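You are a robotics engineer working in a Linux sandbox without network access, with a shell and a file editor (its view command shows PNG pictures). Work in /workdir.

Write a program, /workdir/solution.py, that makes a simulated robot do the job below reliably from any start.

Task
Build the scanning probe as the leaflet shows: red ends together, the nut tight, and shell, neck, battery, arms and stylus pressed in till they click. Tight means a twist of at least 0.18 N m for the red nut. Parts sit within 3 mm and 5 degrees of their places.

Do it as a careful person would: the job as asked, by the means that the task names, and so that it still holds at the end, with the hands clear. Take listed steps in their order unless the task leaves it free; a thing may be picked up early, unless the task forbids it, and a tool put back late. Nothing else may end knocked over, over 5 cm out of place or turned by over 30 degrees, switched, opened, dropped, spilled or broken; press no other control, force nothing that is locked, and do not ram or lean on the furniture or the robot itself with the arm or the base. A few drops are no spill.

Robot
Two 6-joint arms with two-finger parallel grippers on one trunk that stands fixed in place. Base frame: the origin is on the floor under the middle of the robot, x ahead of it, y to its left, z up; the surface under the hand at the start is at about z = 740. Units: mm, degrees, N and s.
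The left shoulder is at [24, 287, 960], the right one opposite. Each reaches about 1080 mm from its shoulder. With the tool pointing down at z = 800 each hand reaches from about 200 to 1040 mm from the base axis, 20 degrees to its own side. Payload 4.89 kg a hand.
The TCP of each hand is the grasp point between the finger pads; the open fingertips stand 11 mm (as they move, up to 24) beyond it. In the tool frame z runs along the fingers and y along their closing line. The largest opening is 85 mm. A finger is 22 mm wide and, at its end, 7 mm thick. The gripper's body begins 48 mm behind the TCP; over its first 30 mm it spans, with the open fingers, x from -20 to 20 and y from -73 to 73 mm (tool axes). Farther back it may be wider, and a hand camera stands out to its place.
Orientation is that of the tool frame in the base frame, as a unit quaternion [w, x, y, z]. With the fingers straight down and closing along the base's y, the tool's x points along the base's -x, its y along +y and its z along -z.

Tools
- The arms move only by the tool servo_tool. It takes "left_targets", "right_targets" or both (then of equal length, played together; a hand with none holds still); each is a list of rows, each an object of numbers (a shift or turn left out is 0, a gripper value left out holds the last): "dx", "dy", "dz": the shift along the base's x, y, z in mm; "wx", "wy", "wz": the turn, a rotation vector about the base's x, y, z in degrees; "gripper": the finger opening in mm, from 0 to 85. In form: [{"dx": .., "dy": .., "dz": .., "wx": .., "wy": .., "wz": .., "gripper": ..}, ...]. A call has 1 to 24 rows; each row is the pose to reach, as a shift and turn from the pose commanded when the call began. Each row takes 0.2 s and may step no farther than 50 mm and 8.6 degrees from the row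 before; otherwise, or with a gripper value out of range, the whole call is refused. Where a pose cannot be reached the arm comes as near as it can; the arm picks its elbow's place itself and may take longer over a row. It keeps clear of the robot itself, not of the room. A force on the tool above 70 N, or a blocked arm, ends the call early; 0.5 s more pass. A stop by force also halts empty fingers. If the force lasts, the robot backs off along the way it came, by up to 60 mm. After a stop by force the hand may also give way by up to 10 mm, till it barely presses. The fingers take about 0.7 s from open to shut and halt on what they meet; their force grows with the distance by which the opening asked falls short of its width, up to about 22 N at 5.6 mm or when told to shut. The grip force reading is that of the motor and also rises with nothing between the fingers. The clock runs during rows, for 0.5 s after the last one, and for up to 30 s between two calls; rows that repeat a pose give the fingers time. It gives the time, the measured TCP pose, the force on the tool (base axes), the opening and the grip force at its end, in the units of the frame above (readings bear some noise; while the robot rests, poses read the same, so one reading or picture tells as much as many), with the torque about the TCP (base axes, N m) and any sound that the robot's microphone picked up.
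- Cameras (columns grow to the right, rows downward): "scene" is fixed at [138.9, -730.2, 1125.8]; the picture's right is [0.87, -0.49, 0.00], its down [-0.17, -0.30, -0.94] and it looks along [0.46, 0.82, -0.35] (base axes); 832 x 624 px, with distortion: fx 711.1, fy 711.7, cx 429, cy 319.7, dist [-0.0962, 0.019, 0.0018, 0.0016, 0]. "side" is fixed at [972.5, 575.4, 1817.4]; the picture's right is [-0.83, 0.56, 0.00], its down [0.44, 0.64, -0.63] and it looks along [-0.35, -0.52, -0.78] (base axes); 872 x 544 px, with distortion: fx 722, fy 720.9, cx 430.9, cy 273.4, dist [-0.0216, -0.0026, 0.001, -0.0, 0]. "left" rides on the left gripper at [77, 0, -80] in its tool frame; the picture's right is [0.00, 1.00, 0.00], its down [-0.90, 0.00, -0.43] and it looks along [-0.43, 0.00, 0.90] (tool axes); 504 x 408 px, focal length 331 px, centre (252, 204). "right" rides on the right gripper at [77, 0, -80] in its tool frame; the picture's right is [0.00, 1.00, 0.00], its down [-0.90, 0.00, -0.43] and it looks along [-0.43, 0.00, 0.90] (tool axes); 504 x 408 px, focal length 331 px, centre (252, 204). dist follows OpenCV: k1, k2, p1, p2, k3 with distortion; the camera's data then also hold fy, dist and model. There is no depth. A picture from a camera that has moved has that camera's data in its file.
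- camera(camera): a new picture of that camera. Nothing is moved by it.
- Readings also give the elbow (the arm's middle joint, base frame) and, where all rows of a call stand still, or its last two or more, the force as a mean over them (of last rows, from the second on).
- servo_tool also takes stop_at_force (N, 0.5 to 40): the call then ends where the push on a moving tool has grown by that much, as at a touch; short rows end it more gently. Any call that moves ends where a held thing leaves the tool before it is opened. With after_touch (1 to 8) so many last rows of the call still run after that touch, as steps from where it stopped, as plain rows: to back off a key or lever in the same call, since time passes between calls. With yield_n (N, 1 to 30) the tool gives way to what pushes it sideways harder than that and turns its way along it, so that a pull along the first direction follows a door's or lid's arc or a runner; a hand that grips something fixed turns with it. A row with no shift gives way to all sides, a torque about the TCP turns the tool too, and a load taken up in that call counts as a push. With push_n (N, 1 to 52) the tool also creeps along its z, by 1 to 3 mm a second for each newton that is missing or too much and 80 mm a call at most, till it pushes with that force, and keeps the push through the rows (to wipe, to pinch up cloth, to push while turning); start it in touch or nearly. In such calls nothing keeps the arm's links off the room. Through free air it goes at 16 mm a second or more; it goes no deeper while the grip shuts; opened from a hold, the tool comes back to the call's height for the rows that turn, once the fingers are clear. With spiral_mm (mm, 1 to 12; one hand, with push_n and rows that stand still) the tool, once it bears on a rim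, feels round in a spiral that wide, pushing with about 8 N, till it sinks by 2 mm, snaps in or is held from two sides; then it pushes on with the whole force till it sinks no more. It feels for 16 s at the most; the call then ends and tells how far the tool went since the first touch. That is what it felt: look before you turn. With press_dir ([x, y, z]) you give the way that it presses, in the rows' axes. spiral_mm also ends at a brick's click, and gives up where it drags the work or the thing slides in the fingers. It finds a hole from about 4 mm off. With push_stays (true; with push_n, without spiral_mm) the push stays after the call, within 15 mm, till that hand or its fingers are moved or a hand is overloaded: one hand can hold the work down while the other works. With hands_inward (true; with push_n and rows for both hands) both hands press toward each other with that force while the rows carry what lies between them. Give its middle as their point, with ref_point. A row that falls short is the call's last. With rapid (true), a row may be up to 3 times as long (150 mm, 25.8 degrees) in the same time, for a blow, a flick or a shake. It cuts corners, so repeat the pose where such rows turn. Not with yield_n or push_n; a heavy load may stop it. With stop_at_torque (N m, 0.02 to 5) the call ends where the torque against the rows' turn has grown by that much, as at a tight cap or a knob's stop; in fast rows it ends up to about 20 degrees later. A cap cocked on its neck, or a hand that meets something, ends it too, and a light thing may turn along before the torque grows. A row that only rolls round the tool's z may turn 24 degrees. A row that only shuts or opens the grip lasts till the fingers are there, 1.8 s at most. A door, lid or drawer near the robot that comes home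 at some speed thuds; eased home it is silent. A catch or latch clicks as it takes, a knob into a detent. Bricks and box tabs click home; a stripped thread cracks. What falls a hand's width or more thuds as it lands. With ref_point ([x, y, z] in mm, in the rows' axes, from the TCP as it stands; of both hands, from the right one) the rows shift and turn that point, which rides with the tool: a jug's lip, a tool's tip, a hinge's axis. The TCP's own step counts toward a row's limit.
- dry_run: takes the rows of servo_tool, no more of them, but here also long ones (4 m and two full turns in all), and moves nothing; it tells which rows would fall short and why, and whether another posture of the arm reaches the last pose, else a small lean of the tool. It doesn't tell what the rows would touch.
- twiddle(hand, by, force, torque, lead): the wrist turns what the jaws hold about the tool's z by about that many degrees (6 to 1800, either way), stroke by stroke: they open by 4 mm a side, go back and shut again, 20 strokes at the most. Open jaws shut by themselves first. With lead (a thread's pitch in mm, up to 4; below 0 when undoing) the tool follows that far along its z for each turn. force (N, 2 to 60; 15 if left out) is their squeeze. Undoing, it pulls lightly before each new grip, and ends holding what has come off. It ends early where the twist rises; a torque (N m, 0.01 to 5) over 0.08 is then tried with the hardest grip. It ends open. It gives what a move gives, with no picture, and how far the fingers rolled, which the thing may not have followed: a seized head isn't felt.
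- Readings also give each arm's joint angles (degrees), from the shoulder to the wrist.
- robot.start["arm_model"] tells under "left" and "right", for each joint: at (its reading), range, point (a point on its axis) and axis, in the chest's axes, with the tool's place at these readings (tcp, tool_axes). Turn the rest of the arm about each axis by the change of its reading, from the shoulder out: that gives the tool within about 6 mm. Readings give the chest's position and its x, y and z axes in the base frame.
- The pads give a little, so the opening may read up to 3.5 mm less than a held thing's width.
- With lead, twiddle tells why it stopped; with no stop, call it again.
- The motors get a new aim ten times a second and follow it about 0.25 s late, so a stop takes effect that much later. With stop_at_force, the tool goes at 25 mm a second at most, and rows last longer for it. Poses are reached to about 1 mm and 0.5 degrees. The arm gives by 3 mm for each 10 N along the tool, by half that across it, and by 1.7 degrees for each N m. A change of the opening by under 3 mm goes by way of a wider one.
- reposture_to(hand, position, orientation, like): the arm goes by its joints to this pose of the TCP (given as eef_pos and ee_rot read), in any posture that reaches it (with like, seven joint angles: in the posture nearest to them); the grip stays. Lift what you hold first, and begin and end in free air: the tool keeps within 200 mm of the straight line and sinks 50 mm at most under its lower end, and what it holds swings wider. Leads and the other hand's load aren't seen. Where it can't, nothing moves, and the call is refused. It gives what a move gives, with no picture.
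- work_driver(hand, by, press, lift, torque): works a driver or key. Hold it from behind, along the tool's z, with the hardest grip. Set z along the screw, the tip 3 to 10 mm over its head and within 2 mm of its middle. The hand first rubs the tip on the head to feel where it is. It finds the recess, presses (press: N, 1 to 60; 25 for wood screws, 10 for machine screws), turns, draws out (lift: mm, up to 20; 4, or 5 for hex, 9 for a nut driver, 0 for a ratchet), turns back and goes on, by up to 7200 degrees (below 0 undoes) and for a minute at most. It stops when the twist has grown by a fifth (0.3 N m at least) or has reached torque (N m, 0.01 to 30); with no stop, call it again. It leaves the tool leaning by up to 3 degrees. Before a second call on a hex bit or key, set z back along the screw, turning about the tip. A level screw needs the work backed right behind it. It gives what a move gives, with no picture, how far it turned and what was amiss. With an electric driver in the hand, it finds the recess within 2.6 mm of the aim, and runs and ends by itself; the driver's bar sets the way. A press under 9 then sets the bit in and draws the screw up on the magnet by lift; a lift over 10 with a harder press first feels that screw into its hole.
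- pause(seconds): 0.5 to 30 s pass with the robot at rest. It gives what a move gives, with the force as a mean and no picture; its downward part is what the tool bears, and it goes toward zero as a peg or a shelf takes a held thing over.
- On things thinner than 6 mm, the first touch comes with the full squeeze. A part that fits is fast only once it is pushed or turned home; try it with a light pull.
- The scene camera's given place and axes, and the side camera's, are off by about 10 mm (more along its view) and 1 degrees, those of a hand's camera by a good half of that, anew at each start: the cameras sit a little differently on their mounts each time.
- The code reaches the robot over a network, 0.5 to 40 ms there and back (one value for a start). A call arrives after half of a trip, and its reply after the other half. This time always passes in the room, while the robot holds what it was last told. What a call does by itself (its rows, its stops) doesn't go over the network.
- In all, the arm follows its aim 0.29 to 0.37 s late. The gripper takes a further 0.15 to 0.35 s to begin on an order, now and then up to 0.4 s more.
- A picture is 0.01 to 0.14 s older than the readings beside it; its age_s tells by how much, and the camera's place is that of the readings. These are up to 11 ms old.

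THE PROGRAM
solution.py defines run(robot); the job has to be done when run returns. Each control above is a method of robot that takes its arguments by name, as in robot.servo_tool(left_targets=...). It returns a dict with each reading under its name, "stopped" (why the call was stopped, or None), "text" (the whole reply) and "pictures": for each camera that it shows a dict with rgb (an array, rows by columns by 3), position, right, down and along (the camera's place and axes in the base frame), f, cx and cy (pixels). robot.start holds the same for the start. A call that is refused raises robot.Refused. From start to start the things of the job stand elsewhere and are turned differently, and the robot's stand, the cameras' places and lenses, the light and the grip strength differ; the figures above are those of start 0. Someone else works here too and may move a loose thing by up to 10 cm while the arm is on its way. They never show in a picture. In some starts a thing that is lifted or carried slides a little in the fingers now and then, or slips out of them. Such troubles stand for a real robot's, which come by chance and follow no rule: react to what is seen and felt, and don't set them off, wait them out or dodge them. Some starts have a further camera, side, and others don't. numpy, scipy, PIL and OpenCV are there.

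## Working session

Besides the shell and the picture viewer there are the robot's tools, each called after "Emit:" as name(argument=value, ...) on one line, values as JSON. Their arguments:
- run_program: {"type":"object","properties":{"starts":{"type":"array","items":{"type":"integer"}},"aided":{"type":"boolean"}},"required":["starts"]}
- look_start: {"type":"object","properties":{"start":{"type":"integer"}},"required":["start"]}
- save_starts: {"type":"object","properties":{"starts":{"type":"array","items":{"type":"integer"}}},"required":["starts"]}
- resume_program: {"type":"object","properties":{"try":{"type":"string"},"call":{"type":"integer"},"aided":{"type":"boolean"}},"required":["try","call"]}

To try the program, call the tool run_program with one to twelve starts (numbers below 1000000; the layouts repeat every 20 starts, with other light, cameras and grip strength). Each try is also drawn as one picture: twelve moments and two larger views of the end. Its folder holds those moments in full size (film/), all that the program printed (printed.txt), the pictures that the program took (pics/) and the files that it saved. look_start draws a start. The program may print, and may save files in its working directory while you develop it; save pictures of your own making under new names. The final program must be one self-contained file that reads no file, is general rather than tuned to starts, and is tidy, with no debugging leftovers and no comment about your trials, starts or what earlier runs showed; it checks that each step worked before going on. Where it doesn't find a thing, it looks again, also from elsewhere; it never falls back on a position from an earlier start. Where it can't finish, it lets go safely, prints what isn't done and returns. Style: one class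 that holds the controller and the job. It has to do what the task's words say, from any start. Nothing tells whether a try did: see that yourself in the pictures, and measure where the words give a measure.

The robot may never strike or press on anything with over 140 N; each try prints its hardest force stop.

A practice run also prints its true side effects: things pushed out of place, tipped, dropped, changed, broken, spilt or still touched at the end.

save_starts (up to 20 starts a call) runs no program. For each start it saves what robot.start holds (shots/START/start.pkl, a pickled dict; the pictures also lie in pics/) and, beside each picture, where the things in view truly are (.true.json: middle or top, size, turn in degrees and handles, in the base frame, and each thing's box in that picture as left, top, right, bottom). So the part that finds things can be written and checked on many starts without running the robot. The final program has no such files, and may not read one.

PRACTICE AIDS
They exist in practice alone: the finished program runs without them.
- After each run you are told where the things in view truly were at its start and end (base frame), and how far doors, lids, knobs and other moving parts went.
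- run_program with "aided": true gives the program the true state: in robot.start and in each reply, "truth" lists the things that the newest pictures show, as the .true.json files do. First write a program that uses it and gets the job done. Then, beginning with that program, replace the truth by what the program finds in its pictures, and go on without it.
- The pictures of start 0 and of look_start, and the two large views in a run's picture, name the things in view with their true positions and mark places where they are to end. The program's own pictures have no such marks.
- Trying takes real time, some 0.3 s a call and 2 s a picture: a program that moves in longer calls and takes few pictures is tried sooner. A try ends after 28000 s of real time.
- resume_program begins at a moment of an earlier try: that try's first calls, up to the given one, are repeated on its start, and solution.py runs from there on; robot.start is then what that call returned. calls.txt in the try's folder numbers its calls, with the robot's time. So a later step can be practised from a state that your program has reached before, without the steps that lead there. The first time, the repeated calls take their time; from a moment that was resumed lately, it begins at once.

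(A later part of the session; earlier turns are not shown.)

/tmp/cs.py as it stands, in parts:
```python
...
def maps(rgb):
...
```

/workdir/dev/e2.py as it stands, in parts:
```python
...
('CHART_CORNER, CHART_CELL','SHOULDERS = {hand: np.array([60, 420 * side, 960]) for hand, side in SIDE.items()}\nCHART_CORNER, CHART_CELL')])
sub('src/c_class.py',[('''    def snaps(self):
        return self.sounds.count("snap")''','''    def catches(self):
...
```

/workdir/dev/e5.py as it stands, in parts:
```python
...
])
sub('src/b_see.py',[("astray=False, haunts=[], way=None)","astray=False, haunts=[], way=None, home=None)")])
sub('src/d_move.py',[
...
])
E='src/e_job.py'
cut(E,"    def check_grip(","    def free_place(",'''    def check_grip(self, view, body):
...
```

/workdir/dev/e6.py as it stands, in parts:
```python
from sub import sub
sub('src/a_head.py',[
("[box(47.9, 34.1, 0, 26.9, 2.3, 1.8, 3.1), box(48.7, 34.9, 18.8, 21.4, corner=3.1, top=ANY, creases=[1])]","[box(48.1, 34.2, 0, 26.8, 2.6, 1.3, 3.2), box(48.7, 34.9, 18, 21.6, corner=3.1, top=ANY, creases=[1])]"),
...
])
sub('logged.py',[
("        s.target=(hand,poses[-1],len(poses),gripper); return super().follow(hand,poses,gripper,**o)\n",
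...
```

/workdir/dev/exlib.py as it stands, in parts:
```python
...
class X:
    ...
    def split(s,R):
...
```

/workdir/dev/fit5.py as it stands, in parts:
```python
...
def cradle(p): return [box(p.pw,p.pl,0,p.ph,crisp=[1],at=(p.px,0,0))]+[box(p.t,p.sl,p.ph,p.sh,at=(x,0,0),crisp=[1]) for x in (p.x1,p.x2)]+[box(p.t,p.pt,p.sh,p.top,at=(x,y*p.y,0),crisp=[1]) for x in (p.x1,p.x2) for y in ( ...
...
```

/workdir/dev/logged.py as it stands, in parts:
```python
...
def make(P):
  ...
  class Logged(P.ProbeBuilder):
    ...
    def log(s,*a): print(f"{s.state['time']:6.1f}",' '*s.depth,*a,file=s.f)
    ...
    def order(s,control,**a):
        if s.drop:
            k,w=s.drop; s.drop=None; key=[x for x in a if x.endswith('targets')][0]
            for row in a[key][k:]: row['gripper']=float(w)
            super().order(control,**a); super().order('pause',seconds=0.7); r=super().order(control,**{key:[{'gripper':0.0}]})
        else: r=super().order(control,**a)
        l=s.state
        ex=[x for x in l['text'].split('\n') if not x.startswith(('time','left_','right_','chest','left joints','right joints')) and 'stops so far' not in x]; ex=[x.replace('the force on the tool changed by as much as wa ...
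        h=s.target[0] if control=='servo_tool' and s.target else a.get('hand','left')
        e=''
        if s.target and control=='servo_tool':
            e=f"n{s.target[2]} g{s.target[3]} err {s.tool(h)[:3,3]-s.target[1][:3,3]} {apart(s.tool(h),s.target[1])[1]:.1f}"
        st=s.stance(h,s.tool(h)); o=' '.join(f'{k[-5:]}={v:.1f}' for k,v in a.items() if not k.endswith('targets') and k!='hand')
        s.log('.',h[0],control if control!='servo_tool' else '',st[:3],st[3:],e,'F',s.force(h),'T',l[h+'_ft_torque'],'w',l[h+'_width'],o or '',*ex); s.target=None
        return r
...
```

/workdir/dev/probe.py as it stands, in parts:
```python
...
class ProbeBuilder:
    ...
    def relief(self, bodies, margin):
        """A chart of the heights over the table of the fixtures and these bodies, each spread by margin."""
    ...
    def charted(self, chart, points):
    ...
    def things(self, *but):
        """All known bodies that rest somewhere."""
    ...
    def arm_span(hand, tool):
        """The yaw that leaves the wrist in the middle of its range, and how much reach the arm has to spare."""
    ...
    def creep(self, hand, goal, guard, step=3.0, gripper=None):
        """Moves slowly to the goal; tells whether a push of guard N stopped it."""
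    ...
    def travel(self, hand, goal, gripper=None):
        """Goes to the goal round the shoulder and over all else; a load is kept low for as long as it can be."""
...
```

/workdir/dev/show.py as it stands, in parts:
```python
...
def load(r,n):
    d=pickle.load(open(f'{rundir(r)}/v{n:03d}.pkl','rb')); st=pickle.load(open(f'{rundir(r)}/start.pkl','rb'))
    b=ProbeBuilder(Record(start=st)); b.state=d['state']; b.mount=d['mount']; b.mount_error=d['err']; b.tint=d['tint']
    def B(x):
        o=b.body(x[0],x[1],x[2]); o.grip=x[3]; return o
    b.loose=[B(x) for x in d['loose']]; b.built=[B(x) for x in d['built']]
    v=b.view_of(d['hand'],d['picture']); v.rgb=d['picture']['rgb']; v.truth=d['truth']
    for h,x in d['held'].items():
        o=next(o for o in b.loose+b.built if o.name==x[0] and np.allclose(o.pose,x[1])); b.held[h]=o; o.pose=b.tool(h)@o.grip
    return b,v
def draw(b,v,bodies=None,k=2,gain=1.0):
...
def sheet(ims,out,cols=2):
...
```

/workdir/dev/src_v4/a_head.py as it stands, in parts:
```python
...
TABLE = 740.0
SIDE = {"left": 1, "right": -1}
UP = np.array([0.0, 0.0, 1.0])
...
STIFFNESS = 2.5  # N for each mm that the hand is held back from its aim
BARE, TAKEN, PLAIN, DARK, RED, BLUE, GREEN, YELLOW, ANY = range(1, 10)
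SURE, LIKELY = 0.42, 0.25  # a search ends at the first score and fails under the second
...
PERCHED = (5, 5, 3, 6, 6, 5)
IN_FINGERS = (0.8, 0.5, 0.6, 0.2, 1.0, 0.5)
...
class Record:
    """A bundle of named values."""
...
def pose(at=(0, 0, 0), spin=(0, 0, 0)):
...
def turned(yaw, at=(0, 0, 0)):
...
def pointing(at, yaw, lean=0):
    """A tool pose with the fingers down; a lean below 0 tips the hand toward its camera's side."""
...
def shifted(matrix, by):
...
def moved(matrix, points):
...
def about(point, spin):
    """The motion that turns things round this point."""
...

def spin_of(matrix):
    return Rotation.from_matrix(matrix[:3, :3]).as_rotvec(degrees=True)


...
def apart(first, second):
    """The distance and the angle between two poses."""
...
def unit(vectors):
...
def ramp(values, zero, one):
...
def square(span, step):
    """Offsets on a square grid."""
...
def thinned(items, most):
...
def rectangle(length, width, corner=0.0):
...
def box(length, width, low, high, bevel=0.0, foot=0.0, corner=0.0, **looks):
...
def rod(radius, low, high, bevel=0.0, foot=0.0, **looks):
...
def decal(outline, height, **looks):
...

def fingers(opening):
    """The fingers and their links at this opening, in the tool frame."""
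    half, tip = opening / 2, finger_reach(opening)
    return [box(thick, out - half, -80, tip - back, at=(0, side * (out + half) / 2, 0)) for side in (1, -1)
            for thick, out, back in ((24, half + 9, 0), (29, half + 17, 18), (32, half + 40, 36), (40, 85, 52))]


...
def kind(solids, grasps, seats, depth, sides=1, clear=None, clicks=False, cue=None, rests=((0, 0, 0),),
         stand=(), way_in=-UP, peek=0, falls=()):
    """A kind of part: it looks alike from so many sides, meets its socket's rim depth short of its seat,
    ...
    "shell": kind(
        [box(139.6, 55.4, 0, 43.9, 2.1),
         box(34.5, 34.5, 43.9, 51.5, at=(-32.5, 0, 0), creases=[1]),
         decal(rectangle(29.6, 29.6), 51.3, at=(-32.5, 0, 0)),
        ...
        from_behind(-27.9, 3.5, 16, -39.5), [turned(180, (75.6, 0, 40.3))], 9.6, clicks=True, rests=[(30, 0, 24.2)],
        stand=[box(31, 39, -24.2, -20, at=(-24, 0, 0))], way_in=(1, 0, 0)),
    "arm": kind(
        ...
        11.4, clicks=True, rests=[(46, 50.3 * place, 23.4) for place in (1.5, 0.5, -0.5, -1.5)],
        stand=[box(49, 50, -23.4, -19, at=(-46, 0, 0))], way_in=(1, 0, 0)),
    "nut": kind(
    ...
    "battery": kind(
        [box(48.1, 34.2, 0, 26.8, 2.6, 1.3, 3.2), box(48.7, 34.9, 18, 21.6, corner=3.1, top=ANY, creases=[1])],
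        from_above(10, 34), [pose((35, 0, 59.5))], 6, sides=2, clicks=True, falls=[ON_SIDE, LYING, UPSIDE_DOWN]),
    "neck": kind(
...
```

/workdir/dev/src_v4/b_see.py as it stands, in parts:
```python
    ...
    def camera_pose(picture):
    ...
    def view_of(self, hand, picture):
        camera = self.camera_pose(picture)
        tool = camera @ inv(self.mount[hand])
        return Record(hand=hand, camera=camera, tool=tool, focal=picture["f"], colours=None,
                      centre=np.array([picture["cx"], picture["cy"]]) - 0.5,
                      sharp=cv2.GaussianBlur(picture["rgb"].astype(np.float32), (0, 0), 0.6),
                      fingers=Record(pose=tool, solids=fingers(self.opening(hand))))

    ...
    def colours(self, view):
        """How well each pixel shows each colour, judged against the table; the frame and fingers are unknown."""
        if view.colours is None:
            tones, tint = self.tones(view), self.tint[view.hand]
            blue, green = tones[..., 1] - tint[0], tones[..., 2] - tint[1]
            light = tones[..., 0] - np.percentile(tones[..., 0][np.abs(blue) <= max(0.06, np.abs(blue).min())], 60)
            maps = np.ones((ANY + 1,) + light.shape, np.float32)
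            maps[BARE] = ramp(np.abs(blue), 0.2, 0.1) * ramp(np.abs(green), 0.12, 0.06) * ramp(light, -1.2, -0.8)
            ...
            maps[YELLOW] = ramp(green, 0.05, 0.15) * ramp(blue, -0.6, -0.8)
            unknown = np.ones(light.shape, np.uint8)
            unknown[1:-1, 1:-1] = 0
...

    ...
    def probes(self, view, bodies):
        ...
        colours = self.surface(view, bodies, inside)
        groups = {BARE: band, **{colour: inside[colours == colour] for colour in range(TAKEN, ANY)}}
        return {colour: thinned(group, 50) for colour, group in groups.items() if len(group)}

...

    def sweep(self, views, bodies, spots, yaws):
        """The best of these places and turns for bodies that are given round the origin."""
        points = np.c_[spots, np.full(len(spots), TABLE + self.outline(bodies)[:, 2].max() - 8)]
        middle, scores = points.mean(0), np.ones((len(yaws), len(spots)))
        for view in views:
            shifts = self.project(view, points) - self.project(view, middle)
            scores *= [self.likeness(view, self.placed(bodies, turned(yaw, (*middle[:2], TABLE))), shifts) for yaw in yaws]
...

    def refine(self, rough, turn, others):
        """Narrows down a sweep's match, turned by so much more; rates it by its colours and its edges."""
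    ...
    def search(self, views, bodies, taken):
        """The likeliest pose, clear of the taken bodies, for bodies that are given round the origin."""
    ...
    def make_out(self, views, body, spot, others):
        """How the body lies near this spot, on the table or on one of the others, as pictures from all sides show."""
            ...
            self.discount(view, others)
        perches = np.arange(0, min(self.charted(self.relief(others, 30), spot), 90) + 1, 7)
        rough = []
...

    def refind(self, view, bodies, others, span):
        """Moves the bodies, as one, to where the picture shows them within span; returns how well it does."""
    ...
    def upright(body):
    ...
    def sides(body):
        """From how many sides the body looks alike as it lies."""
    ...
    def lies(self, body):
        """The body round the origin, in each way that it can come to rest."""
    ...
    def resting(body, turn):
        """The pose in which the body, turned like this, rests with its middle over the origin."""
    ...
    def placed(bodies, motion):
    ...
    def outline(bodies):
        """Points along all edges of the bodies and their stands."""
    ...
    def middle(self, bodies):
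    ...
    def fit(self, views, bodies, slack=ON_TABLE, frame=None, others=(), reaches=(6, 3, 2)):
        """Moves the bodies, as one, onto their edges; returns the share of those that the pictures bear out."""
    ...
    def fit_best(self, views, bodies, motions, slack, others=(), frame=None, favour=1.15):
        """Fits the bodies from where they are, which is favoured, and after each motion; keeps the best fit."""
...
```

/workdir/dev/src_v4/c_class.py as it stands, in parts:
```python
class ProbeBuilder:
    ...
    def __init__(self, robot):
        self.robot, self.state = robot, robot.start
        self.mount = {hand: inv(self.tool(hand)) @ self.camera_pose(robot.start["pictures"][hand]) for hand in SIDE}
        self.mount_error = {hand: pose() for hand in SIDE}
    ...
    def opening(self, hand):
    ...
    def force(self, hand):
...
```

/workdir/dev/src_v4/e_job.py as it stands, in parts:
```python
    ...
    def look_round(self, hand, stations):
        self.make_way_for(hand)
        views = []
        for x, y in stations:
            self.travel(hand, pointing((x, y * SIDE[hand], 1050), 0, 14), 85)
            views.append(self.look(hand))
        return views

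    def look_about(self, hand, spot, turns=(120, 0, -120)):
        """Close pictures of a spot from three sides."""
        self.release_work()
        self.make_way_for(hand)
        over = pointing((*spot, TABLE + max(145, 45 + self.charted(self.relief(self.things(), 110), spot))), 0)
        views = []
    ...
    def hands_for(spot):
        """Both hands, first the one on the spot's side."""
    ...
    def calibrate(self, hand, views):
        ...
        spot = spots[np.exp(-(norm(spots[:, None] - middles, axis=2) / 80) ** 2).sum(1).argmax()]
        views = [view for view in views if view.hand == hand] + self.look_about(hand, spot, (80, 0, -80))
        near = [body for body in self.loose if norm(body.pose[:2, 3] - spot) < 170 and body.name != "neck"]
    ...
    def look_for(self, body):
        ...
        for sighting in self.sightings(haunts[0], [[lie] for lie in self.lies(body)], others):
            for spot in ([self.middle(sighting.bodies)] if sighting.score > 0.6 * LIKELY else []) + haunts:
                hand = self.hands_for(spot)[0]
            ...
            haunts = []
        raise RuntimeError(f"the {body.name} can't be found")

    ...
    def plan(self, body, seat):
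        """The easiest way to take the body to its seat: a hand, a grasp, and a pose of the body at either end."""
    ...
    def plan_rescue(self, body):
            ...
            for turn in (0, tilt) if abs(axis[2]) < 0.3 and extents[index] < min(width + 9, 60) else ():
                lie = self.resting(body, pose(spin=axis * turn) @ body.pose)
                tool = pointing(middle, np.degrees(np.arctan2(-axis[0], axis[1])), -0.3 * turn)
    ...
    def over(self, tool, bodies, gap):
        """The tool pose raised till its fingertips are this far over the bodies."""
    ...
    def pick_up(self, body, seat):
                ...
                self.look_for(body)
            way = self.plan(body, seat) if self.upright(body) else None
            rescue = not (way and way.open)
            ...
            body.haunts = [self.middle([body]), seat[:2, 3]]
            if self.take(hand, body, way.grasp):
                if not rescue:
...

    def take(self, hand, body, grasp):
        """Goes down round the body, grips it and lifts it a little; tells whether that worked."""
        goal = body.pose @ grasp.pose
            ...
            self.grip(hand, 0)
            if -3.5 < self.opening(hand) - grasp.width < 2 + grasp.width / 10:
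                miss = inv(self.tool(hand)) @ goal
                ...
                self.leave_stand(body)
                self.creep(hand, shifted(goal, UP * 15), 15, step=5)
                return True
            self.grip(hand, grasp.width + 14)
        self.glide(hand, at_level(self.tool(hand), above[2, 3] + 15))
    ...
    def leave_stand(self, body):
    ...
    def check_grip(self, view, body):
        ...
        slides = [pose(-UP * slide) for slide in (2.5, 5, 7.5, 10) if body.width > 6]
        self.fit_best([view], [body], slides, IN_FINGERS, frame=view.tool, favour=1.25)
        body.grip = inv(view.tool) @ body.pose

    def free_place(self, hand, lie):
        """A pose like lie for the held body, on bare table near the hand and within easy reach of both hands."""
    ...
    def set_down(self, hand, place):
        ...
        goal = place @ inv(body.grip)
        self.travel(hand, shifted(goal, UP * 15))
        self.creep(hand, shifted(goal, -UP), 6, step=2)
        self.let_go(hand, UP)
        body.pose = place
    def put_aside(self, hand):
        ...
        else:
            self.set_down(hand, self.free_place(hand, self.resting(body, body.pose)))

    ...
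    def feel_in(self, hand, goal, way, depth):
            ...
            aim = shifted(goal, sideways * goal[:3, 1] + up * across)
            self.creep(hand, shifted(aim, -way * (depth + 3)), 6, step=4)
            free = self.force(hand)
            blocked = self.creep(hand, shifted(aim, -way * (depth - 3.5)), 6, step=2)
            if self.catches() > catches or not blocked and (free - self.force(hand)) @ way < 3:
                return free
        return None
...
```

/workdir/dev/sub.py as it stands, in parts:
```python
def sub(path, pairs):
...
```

```bash
cd /workdir/dev; cat sub.py; cat > e7.py <<'EOF'
from sub import sub
def cut(path,start,end,new):
    s=open(path).read(); i=s.index(start); j=s.index(end,i); open(path,'w').write(s[:i]+new+s[j:])
sub('src/a_head.py',[
("BARE, TAKEN, PLAIN, DARK, RED, BLUE, GREEN, YELLOW, ANY = range(1, 10)","BARE, TAKEN, PLAIN, DARK, RED, BLUE, GREEN, YELLOW, ORANGE, ANY = range(1, 11)"),
('''def spin_of(matrix):''','''def levelled(matrix):
    """The pose, turned by the least that brings one of its axes upright."""
    axis = matrix[:3, np.abs(matrix[2, :3]).argmax()]
    hinge = np.cross(axis, UP) * np.sign(axis[2])
    return about(matrix[:3, 3], unit(hinge) * np.degrees(np.arcsin(norm(hinge)))) @ matrix


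def spin_of(matrix):'''),
('''def fingers(opening):''','''def cradle(rails, radius, width, height):
    """A stand for a lying rod: rails across it, each with a post on either side of the rod."""
    return [solid for x in rails for solid in [box(5.5, width, 4 - height, -radius, at=(x, 0, 0))]
            + [box(5, 4, -radius, 0, at=(x, side * (radius + 3), 0)) for side in (1, -1)]]


def fingers(opening):'''),
("stand=[box(31, 39, -24.2, -20, at=(-24, 0, 0))], way_in","stand=[box(31, 39, -24.2, -20, at=(-24, 0, 0))] + cradle((-14, -34), 8.3, 32, 24.2), way_in"),
("stand=[box(49, 50, -23.4, -19, at=(-46, 0, 0))], way_in","stand=[box(49, 50, -23.4, -19, at=(-46, 0, 0))] + cradle((-27.5, -67), 6.4, 50, 23.4), way_in"),
("[box(48.1, 34.2, 0, 26.8, 2.6, 1.3, 3.2), box(48.7, 34.9, 18, 21.6, corner=3.1, top=ANY, creases=[1])],",
 "[box(48.1, 34.2, 0, 26.8, 2.6, 1.3, 3.2),\n         box(48.7, 34.9, 18, 21.6, corner=3.1, top=ANY, side=ORANGE, creases=[1])],"),
])
sub('src/c_class.py',[
("self.mount = {hand: inv(self.tool(hand)) @ self.camera_pose(robot.start[\"pictures\"][hand]) for hand in SIDE}",
 "self.mount = {hand: inv(self.tool(hand)) @ self.camera_pose(robot.start[\"pictures\"][hand]) for hand in SIDE}"),
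])
sub('src/b_see.py',[
('''        camera = self.camera_pose(picture)
        tool = camera @ inv(self.mount[hand])
        return Record(hand=hand, camera=camera, tool=tool,''','''        tool = self.tool(hand)
        return Record(hand=hand, camera=tool @ self.mount[hand], tool=tool,'''),
('''            unknown = np.ones(''','''            maps[ORANGE] = cv2.dilate(ramp(blue, -0.55, -0.85), np.ones((5, 5)))
            unknown = np.ones('''),
('''        groups = {BARE: band,''','''        colours[(colours == ORANGE) & (cell < 1.7)] = ANY
        groups = {BARE: band,'''),
('''    def sweep(self, views, bodies, spots, yaws):
        """The best of these places and turns for bodies that are given round the origin."""''',
'''    def buried(self, bodies, ground, spots=np.zeros((1, 2))):
        """The share of the bodies' core that would lie under a chart's heights, shifted to each of the spots."""
        points = thinned(self.outline(bodies), 80)
        core = 0.65 * points + 0.35 * points.mean(0)
        return (self.charted(ground, spots[:, None] + core[:, :2]) > core[:, 2] - TABLE).mean(1)

    def sweep(self, views, bodies, spots, yaws, ground=None):
        """The best of these places and turns, over the ground if given, for bodies that are given round the origin."""'''),
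('''        for view in views:
            shifts = self.project''','''        if ground is not None:
            scores *= [self.buried(self.placed(bodies, turned(yaw, UP * TABLE)), ground, spots) < 0.2 for yaw in yaws]
        for view in views:
            shifts = self.project'''),
])
cut('src/b_see.py','        perches = np.arange(0, min(','    def refind(','''        ground, spots, rough = self.relief(others, 0), spot + square(45, 3), []
        perches = np.arange(0, self.charted(ground, spots).max() + 1, 7)
        for lie in self.lies(body):
            yaws = np.arange(0, 360 / self.sides(lie), 15 if self.sides(lie) < 12 else 30)
            matches = [self.sweep(views, self.placed([lie], pose(UP * perch)), spots, yaws, ground) for perch in perches]
            rough += sorted(matches[1:], key=score)[-2:] + matches[:1]
        matches = [self.refine(match, turn, others) for match in rough if match.score >= 0.5 * max(map(score, rough))
                   for turn in range(0, 360 // self.sides(match.bodies[0]), 90)]
        for match in sorted(matches, key=score)[-3:]:
            askew = self.placed(match.bodies, pose())
            share = self.fit(views, askew, PERCHED, others=others, reaches=(8, 5, 3, 2))
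            likeness = np.prod([self.likeness(view, askew) for view in views]) ** (1 / len(views))
            matches.append(Record(score=0.8 * share * likeness, bodies=askew))
        for match in matches:
            match.score *= ramp(self.buried(match.bodies, ground)[0], 0.3, 0.05)
        return max(matches, key=score)

''')
cut('src/e_job.py','            for spot in ([self.middle(sighting','        raise RuntimeError(f"the {body.name} can\'t be found")','''            best, spots = Record(score=0.0), [self.middle(sighting.bodies)] if sighting.score > 0.6 * LIKELY else []
            for spot in spots + haunts:
                hand = self.hands_for(spot)[0]
                if best.score < SURE and self.arm_span(hand, pointing((*spot, TABLE + 150), 0))[1] > 0:
                    best = max(best, self.make_out(self.look_about(hand, spot), body, spot, others), key=score)
            if best.score > LIKELY:
                body.pose, body.astray = best.bodies[0].pose, False
                return
            haunts = []
''')
sub('src/e_job.py',[
("lie = self.resting(body, pose(spin=axis * turn) @ body.pose)","lie = self.resting(body, levelled(pose(spin=axis * turn) @ body.pose))"),
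("way = self.plan(body, seat) if self.upright(body) else None","way = self.plan(body, seat) if body.pose[2, 2] > 0.998 else None"),
("            if self.take(hand, body, way.grasp):","            if self.take(hand, body, way.grasp, 12 if rescue else 3.5):"),
('''    def take(self, hand, body, grasp):
        """Goes down round the body, grips it and lifts it a little; tells whether that worked."""''',
'''    def take(self, hand, body, grasp, leeway):
        """Goes down round the body, grips it and lifts it a little; tells whether it came, about as wide as due."""'''),
("            if -3.5 < self.opening(hand) - grasp.width < 2 + grasp.width / 10:","            if self.opening(hand) > 2 and abs(self.opening(hand) - grasp.width) < leeway + grasp.width / 20:"),
('''                self.creep(hand, shifted(goal, UP * 15), 15, step=5)
                return True
''','''                if not self.creep(hand, shifted(goal, UP * 15), 15, step=5):
                    return True
                self.held[hand], body.astray = None, True
'''),
('''        self.fit_best([view], [body], slides, IN_FINGERS, frame=view.tool, favour=1.25)
''','''        if self.fit_best([view], [body], slides, IN_FINGERS, frame=view.tool, favour=1.25) < LIKELY:
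            body.way = None
            raise RuntimeError(f"the {body.name} sits askew in the fingers")
'''),
('''        self.travel(hand, shifted(goal, UP * 15))
        self.creep(hand, shifted(goal, -UP), 6, step=2)
''','''        self.travel(hand, shifted(goal, UP * 40))
        if not self.creep(hand, shifted(goal, UP * 8), 6, step=4):
            self.creep(hand, shifted(goal, -2 * UP), 6, step=2)
'''),
("self.free_place(hand, self.resting(body, body.pose))","self.free_place(hand, self.resting(body, levelled(body.pose)))"),
('''            self.creep(hand, shifted(aim, -way * (depth + 3)), 6, step=4)
            free = self.force(hand)
''','''            self.creep(hand, shifted(aim, -way * (depth + 3)), 6, step=4)
            if (aim[:3, 3] - self.tool(hand)[:3, 3]) @ way > depth + 7:
                break
            free = self.force(hand)
'''),
])
sub('logged.py',[
("            for row in a[key][k:]: row['gripper']=float(w)\n","            a[key]=a[key][:k+2]\n            for row in a[key][k:]: row['gripper']=float(w)\n"),
])
EOF
python3 e7.py && sh mk.sh && cat > t_mo.py <<'EOF'
"""Replays every logged make_out with the current code."""
from show import *
import glob,re,time
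np.set_printoptions(precision=1,suppress=True,linewidth=200)
NAMES=dict(base='base',laser='laser',camera='camera',board='board',hub='hub',shell='shell',neck='neck',battery='grey',nut='nut',stylus='stylus',arm='arm')
def cases(pat):
    for f in sorted(glob.glob(f'/workdir/runs/{pat}/log.txt')):
        r=f.split('/')[-2]; looks=[]; count={}
        for l in open(f):
            if m:=re.search(r'LOOK (\d+)',l): looks.append(int(m[1]))
            if m:=re.search(r'make_out (\w+) \[([^\]]*)\] (\S+)',l):
                count[m[1]]=count.get(m[1],0)+1
                if count[m[1]]<=int(os.environ.get('MAX',3)): yield r,looks[-3:],m[1],np.array(m[2].split(),float),m[3]
def setup(r,ns,name):
    vs=[load(r,n) for n in ns]; b=vs[-1][0]; views=[v for _,v in vs]
    first=load(r,15)[0]
    for o in first.loose:
        if o.stand and not any(p.stand and apart(p.pose,o.pose)[0]<8 for p in b.loose): b.leave_stand(o)
    body=next(o for o in b.loose if o.name==name and not o.stand)
    return b,views,body
def judge(b,views,found):
    ts=[t for v in views for t in v.truth if NAMES[found.name] in t['name'] and 'carton' not in t['name']]
    c=np.concatenate([s.corners for s in found.solids]); mid=moved(found.pose,(c.min(0)+c.max(0))/2)
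    if not ts: return 'not in view',mid
    t=min(ts,key=lambda t:norm(t['centre']-mid)); axis=found.pose[2,0] if found.kind.way_in[0] else found.pose[2,2]
    return f"true {np.array(t['centre'])} tilt {t['tilt']} | off {norm(t['centre']-mid):.1f} tilt {np.degrees(np.arccos(np.clip(axis,-1,1))):.0f}",mid
if __name__=='__main__':
  for r,ns,name,spot,old in cases(sys.argv[1]):
    if len(sys.argv)>2 and name not in sys.argv[2:]: continue
    b,views,body=setup(r,ns,name); t=time.time(); m=b.make_out(views,body,spot,b.things(body))
    print(r[-4:],ns[0],name,spot.round(),old,f'-> {m.score:.2f}',judge(b,views,m.bodies[0])[0],f'{time.time()-t:.0f}s',flush=True)
EOF
(OMP_NUM_THREADS=1 python3 t_mo.py '017_start500[67]' > /tmp/a.txt 2>&1 &) ; OMP_NUM_THREADS=1 timeout 560 python3 t_mo.py '017_start500[89]'; cat /tmp/a.txt
```

```text
def sub(path, pairs):
    s=open(path).read()
    for a,b in pairs:
        assert s.count(a)==1,(path,a,s.count(a))
        s=s.replace(a,b)
    open(path,'w').write(s)
5008 22 board [774. 105.] 0.51 -> 0.46 true [774. 105. 742.] tilt 90 | off 0.5 tilt 90 2s
5008 38 neck [512. -36.] 0.45 -> 0.44 true [513. -37. 790.] tilt 0 | off 0.8 tilt 0 1s
5008 46 battery [609.  50.] 0.81 -> 0.48 true [609.  51. 753.] tilt 0 | off 1.0 tilt 180 11s
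5008 53 battery [500.  19.] 0.77 -> 0.48 true [500.  20. 753.] tilt 180 | off 1.1 tilt 180 2s
5008 63 hub [ 552. -264.] 0.08 -> 0.03 true [ 504. -387.  751.] tilt 180 | off 119.1 tilt 90 4s
5008 66 hub [629. -72.] 0.19 -> 0.14 true [ 504. -387.  751.] tilt 180 | off 305.7 tilt 90 3s
5008 69 hub [ 544. -392.] 0.55 -> 0.49 true [ 504. -387.  751.] tilt 180 | off 2.0 tilt 1 1s
5008 77 nut [422. 124.] 0.73 -> 0.51 true [422. 125. 748.] tilt 0 | off 0.6 tilt 0 2s
5008 111 stylus [ 796. -134.] 0.61 -> 0.50 true [ 795. -133.  748.] tilt 90 | off 1.8 tilt 89 1s
5009 19 laser [669. 144.] 0.78 -> 0.57 true [668. 144. 751.] tilt 90 | off 2.1 tilt 87 1s
5009 31 camera [549. 187.] 0.61 -> 0.66 true [548. 187. 755.] tilt 0 | off 0.4 tilt 0 3s
5009 36 camera [460.  17.] 0.51 -> 0.24 true [460.  17. 776.] tilt 0 | off 21.4 tilt 90 7s
5009 44 shell [360.  71.] 0.53 -> 0.55 true [355.  76. 773.] tilt 7 | off 8.9 tilt 173 5s
5009 50 shell [652. 111.] 0.55 -> 0.43 true [649. 109. 818.] tilt 90 | off 1.3 tilt 90 3s
5009 59 neck [520. 131.] 0.42 -> 0.42 true [525. 133. 754.] tilt 90 | off 2.5 tilt 90 9s
5009 64 neck [518. 126.] 0.39 -> 0.19 true [525. 133. 754.] tilt 90 | off 41.0 tilt 88 8s
5009 69 neck [520. 131.] 0.41 -> 0.47 true [525. 133. 754.] tilt 90 | off 1.2 tilt 89 7s
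5006 17 base [835. 215.] 0.53 -> 0.44 true [834. 215. 755.] tilt 0 | off 0.3 tilt 1 2s
5006 24 laser [559.  10.] 0.16 -> 0.07 true [701. 104. 751.] tilt 90 | off 175.2 tilt 0 4s
5006 27 laser [547. 271.] 0.00 -> 0.00 true [701. 104. 751.] tilt 90 | off 246.3 tilt 171 3s
5006 30 laser [708.  92.] 0.68 -> 0.75 true [701. 104. 751.] tilt 90 | off 0.4 tilt 90 1s
5006 55 shell [473. 312.] 0.07 -> 0.06 true [517. 240. 798.] tilt 34 | off 49.8 tilt 180 18s
5006 58 shell [542. 114.] 0.01 -> 0.02 true [517. 240. 798.] tilt 34 | off 82.5 tilt 93 5s
5006 61 shell [511. 250.] 0.26 -> 0.18 true [517. 240. 798.] tilt 34 | off 5.9 tilt 178 25s
5007 22 board [535.  80.] 0.63 -> 0.36 true [536.  79. 742.] tilt 90 | off 0.7 tilt 90 7s
5007 28 board [515.  87.] 0.61 -> 0.44 true [516.  85. 742.] tilt 90 | off 0.9 tilt 90 1s
5007 44 shell [577.   6.] 0.64 -> 0.43 true [579.   8. 765.] tilt 0 | off 0.8 tilt 0 4s
```

```bash
cd /workdir/dev; python3 - <<'EOF'
from sub import sub
sub('show.py',[("v.rgb=d['picture']['rgb']; v.truth=d['truth']","""v.rgb=d['picture']['rgb']; v.truth=d['truth']
    if int(r[:3])<20: v.camera=b.camera_pose(d['picture']); v.tool=v.fingers.pose=v.camera@inv(b.mount[v.hand])""")])
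EOF
grep -n "hub" ../runs/017_start5008/log.txt | grep "refind\|TRUTH\|fit" | cut -c1-110 | head -12; OMP_NUM_THREADS=1 python3 crop.py /tmp/m.png 017_start5008:60:hub:90 017_start5008:72:hub:90 017_start5008:70:hub:55 017_start5008:46:grey:50 017_start5008:47:grey:50 017_start5008:48:grey:50
```

```text
69:  80.2    refind 6 hub 0.78 [ 544.  -391.8  740. ] y46.2 d [-7.8  2.7 -0. ] [ 0.   0.  -0.6]
671: 668.1     refind 61 hub 0.72 [ 544.4 -391.5  740. ] y-43.8 d [ 0.   0.5 -0. ] [-0.  -0.  -0.1]
690: 687.1       TRUTH target hub [ 504. -387.  751.] 84.0 tilt 180
723: 753.1     refind 72 hub 0.65 [ 503.3 -386.4  740. ] y-5.6 d [ 0.   0.6 -0. ] [ 0.  -0.   0.3]
737: 770.6      TRUTH target hub [680. 112. 923.] 89.0 tilt 180
740: 770.6       fit 73 hub 1 0.73 [678.9 111.8 912.9] y-0.5 d [-0.3  0.5 -3.4] [ 0.  1. -0.]
755: 783.5      TRUTH target hub [680. 112. 874.] 89.0 tilt 180
758: 783.5      fit 74 hub 1 0.80 [678.9 112.4 863.7] y-0.5 d [-0.1 -0.6  0.1] [ 0. -0. -0.]
760: 783.5      fit 74 hub 1 0.80 [678.8 112.3 864.1] y-0.5 d [-0.1 -0.   0.5] [ 0.1 -0.3  0.1]
825: 847.0      fit 81 hub 1 0.73 [679.9 111.4 863.6] y-0.5 d [ 0.1 -0.6  0. ] [ 0.   0.  -0.2]
840: 856.8      fit 82 hub 2 0.79 [679.9 111.8 863.6] y-0.8 d [ 0.3 -0.5  0. ] [ 0.   0.  -0.3]
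854: 865.3      fit 83 hub 2 0.48 [679.3 113.1 863.6] y-0.6 d [ 0.2 -0.1  0.1] [0.  0.  0.5]Traceback (most recent call last):
  File "/workdir/dev/crop.py", line 10, in <module>
    im=cv2.resize(np.uint8(255*(im/255.)**0.7),(400,400),interpolation=cv2.INTER_CUBIC)[...,::-1].copy()
       ~~~~~~~~~~^^^^^^^^^^^^^^^^^^^^^^^^^^^^^^^^^^^^^^^^^^^^^^^^^^^^^^^^^^^^^^^^^^^^^^
cv2.error: OpenCV(4.12.0) /io/opencv/modules/imgproc/src/resize.cpp:4208: error: (-215:Assertion failed) !ssize.empty() in function 'resize'
```

View /tmp/m.png

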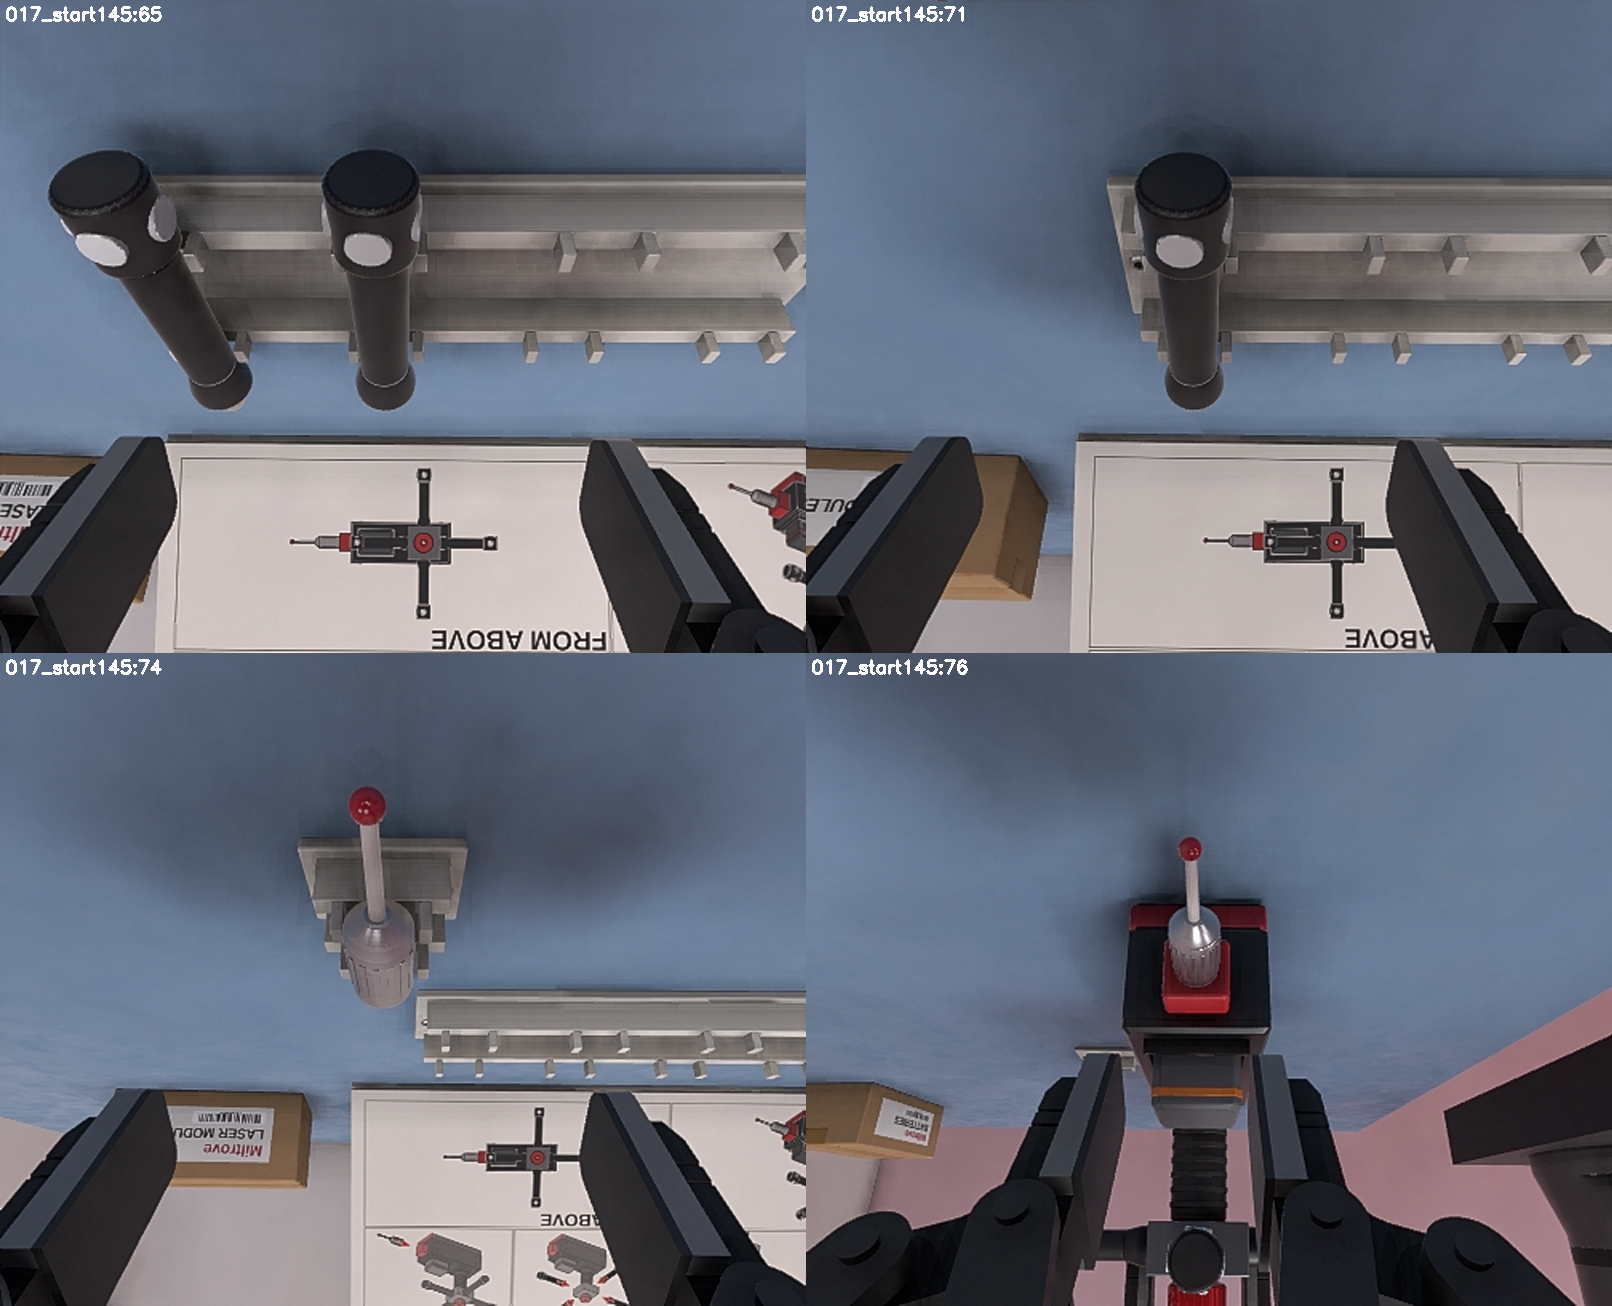

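```bash
cd /workdir/dev; OMP_NUM_THREADS=1 python3 crop.py /tmp/m.png 017_start5008:61:hub:90 017_start5008:72:hub:90 017_start5008:74:hub:90 017_start5008:46:grey:50 017_start5008:47:grey:50 017_start5008:48:grey:50 && echo ok
```

```text
ok
```

View /tmp/m.png

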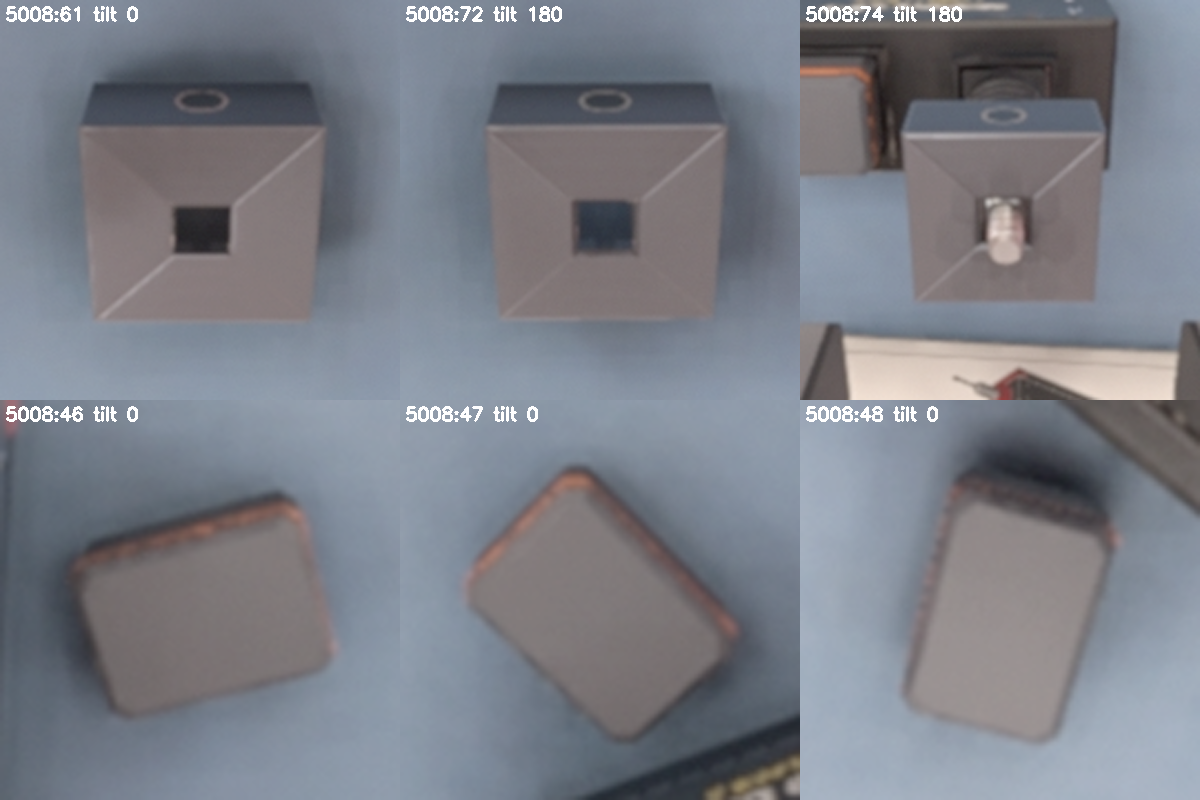

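```bash
cd /workdir/dev; cat > e8.py <<'EOF'
from sub import sub
sub('src/a_head.py',[
('''        [box(139.6, 55.4, 0, 43.9, 2.1),
''','''        [box(139.6, 55.4, 0, 43.9, 2.1), decal(rectangle(132, 48), -0.02, top=ANY),
'''),
])
sub('src/b_see.py',[
("core = 0.65 * points + 0.35 * points.mean(0)","core = 0.65 * points + 0.35 * points.mean(0) + 4 * UP"),
("            match.score *= ramp(self.buried(match.bodies, ground)[0], 0.3, 0.05)\n","            match.score *= ramp(self.buried(match.bodies, ground)[0], 0.3, 0.05) * (0.85 + 0.15 * self.upright(match.bodies[0]))\n"),
])
sub('src/e_job.py',[
('''    def look_about(self, hand, spot, turns=(120, 0, -120)):
        """Close pictures of a spot from three sides."""''','''    def look_about(self, hand, spot, turn=120, aslant=45):
        """Close pictures of a spot from three sides, this turn apart, with the hand so far off the spot."""'''),
('''        views = []
        for turn in turns:
            self.travel(hand, pointing(over[:3, 3], turn + self.arm_span(hand, over)[0]), 85)
''','''        (middle, spare), views = self.arm_span(hand, over), []
        for yaw in (middle + turn, middle, middle - turn):
            self.travel(hand, pointing(over[:3, 3], yaw) @ pose((np.clip(spare, 0, aslant), 0, 0)), 85)
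'''),
("self.look_about(hand, spot, (80, 0, -80))","self.look_about(hand, spot, 80, 0)"),
("TABLE + max(145, 45 + self.charted","TABLE + max(130, 45 + self.charted"),
])
EOF
python3 e8.py && sh mk.sh; (OMP_NUM_THREADS=1 python3 t_mo.py '017_start500[67]' > /tmp/a.txt 2>&1 &) ; OMP_NUM_THREADS=1 timeout 560 python3 t_mo.py '017_start500[89]'; sleep 25; cat /tmp/a.txt
```

```text
5008 22 board [774. 105.] 0.51 -> 0.43 true [774. 105. 742.] tilt 90 | off 0.3 tilt 90 2s
5008 38 neck [512. -36.] 0.45 -> 0.39 true [513. -37. 790.] tilt 0 | off 0.3 tilt 1 1s
5008 46 battery [609.  50.] 0.81 -> 0.53 true [609.  51. 753.] tilt 0 | off 0.6 tilt 0 15s
5008 53 battery [500.  19.] 0.77 -> 0.55 true [500.  20. 753.] tilt 180 | off 0.5 tilt 180 3s
5008 63 hub [ 552. -264.] 0.08 -> 0.04 true [ 504. -387.  751.] tilt 180 | off 117.4 tilt 90 5s
5008 66 hub [629. -72.] 0.19 -> 0.13 true [ 504. -387.  751.] tilt 180 | off 304.5 tilt 90 4s
5008 69 hub [ 544. -392.] 0.55 -> 0.56 true [ 504. -387.  751.] tilt 180 | off 0.8 tilt 0 1s
5008 77 nut [422. 124.] 0.73 -> 0.73 true [422. 125. 748.] tilt 0 | off 0.4 tilt 0 2s
5008 111 stylus [ 796. -134.] 0.61 -> 0.60 true [ 795. -133.  748.] tilt 90 | off 0.7 tilt 90 1s
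5009 19 laser [669. 144.] 0.78 -> 0.65 true [668. 144. 751.] tilt 90 | off 0.7 tilt 90 1s
5009 31 camera [549. 187.] 0.61 -> 0.61 true [548. 187. 755.] tilt 0 | off 1.0 tilt 0 3s
5009 36 camera [460.  17.] 0.51 -> 0.59 true [460.  17. 776.] tilt 0 | off 0.5 tilt 0 6s
5009 44 shell [360.  71.] 0.53 -> 0.42 true [355.  76. 773.] tilt 7 | off 7.3 tilt 0 5s
5009 50 shell [652. 111.] 0.55 -> 0.47 true [649. 109. 818.] tilt 90 | off 1.1 tilt 90 4s
5009 59 neck [520. 131.] 0.42 -> 0.36 true [525. 133. 754.] tilt 90 | off 6.1 tilt 90 10s
5009 64 neck [518. 126.] 0.39 -> 0.16 true [525. 133. 754.] tilt 90 | off 40.6 tilt 90 11s
5009 69 neck [520. 131.] 0.41 -> 0.15 true [525. 133. 754.] tilt 90 | off 41.2 tilt 89 11s
5006 17 base [835. 215.] 0.53 -> 0.49 true [834. 215. 755.] tilt 0 | off 0.9 tilt 1 2s
5006 24 laser [559.  10.] 0.16 -> 0.07 true [701. 104. 751.] tilt 90 | off 174.4 tilt 0 3s
5006 27 laser [547. 271.] 0.00 -> 0.00 true [701. 104. 751.] tilt 90 | off 246.5 tilt 172 3s
5006 30 laser [708.  92.] 0.68 -> 0.59 true [701. 104. 751.] tilt 90 | off 0.6 tilt 90 1s
5006 55 shell [473. 312.] 0.07 -> 0.06 true [517. 240. 798.] tilt 34 | off 50.3 tilt 90 21s
5006 58 shell [542. 114.] 0.01 -> 0.01 true [517. 240. 798.] tilt 34 | off 82.0 tilt 0 6s
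5006 61 shell [511. 250.] 0.26 -> 0.21 true [517. 240. 798.] tilt 34 | off 3.6 tilt 90 28s
5007 22 board [535.  80.] 0.63 -> 0.52 true [536.  79. 742.] tilt 90 | off 1.0 tilt 90 9s
5007 28 board [515.  87.] 0.61 -> 0.52 true [516.  85. 742.] tilt 90 | off 1.3 tilt 90 2s
5007 44 shell [577.   6.] 0.64 -> 0.62 true [579.   8. 765.] tilt 0 | off 1.3 tilt 0 6s
5007 52 neck [509.  55.] 0.69 -> 0.69 true [510.  55. 790.] tilt 0 | off 0.8 tilt 0 9s
5007 60 battery [656.  18.] 0.87 -> 0.68 true [656.  17. 753.] tilt 0 | off 1.6 tilt 0 3s
```

```bash
cd /workdir/dev; cat > t_mo2.py <<'EOF'
from t_mo import *
r,n,name=sys.argv[1],int(sys.argv[2]),sys.argv[3]
for r,ns,nm,spot,old in cases(r):
    if ns[0]==n: break
b,views,body=setup(r,ns,name); others=b.things(body)
o=b.refine
def refine(rough,*a):
    m=o(rough,*a); f=m.bodies[0]; print(f'rough {rough.score:.2f}',rough.spot,rough.yaw,rough.bodies[0].pose[2,:4],a[0] if len(a)>1 else '',f'-> {m.score:.2f}',[round(float(b.likeness(v,m.bodies)[0]),2) for v in views],judge(b,views,f)[0][-22:],'buried',b.buried([f],b.relief(others,0))); return m
b.refine=refine
m=b.make_out(views,body,spot,others); print(m.score)
ims=[]
for v in views:
    im=draw(b,v,m.bodies,k=1.2,gain=0.75); ims.append(im)
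for v in views:
    c=b.colours(v); ims.append(cv2.resize(np.uint8(255*np.dstack([c[BARE],c[DARK],c[PLAIN]])),None,fx=1.2,fy=1.2))
sheet(ims,'/tmp/m.png',3)
EOF
OMP_NUM_THREADS=1 python3 t_mo2.py 017_start5009 69 neck
```

```text
rough 0.65 [490.3 107.1] 75.0 [0. 0. 1. 7.] 0 -> 0.11 [0.63, 0.32, 0.81] t 90 | off 62.4 tilt 0 buried [0.2]
rough 0.68 [490.3  92.1] 0.0 [ 0.  0.  1. 21.] 0 -> 0.11 [0.74, 0.24, 0.78] t 90 | off 73.6 tilt 0 buried [0.1]
rough 0.80 [490.3 110.1] 75.0 [0. 0. 1. 0.] 0 -> 0.17 [0.64, 0.75, 0.79] t 90 | off 54.2 tilt 0 buried [0.2]
rough 0.82 [475.3  86.1] 345.0 [ 0.   1.   0.  70.4] 0 -> 0.11 [0.65, 0.8, 0.79]  90 | off 89.7 tilt 90 buried [0.]
rough 0.82 [475.3  86.1] 345.0 [ 0.   1.   0.  70.4] 90 -> 0.04 [0.44, 0.34, 0.27]  90 | off 83.1 tilt 90 buried [0.1]
rough 0.82 [475.3  86.1] 345.0 [ 0.   1.   0.  70.4] 180 -> 0.11 [0.44, 0.91, 0.96]  90 | off 93.6 tilt 90 buried [0.]
rough 0.82 [475.3  86.1] 345.0 [ 0.   1.   0.  70.4] 270 -> 0.10 [0.52, 0.56, 0.46]  90 | off 82.3 tilt 90 buried [0.]
rough 0.86 [481.3  86.1] 0.0 [ 0.   1.   0.  63.4] 0 -> 0.11 [0.79, 0.77, 0.82]  90 | off 85.6 tilt 90 buried [0.2]
rough 0.86 [481.3  86.1] 0.0 [ 0.   1.   0.  63.4] 90 -> 0.06 [0.49, 0.31, 0.26]  90 | off 74.3 tilt 90 buried [0.2]
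rough 0.86 [481.3  86.1] 0.0 [ 0.   1.   0.  63.4] 180 -> 0.12 [0.46, 0.83, 0.96]  90 | off 87.1 tilt 90 buried [0.3]
rough 0.86 [481.3  86.1] 0.0 [ 0.   1.   0.  63.4] 270 -> 0.09 [0.67, 0.51, 0.54]  90 | off 77.6 tilt 90 buried [0.3]
rough 0.80 [505.3  95.1] 330.0 [ 0.   1.   0.  14.4] 0 -> 0.20 [0.66, 0.84, 0.82]  90 | off 42.0 tilt 90 buried [0.1]
rough 0.80 [505.3  95.1] 330.0 [ 0.   1.   0.  14.4] 90 -> 0.04 [0.22, 0.34, 0.26]  90 | off 40.0 tilt 90 buried [0.3]
rough 0.80 [505.3  95.1] 330.0 [ 0.   1.   0.  14.4] 180 -> 0.17 [0.73, 0.73, 0.79]  90 | off 36.3 tilt 90 buried [0.1]
rough 0.80 [505.3  95.1] 330.0 [ 0.   1.   0.  14.4] 270 -> 0.04 [0.41, 0.59, 0.47]  90 | off 42.0 tilt 90 buried [0.5]
0.15469000897083976
```

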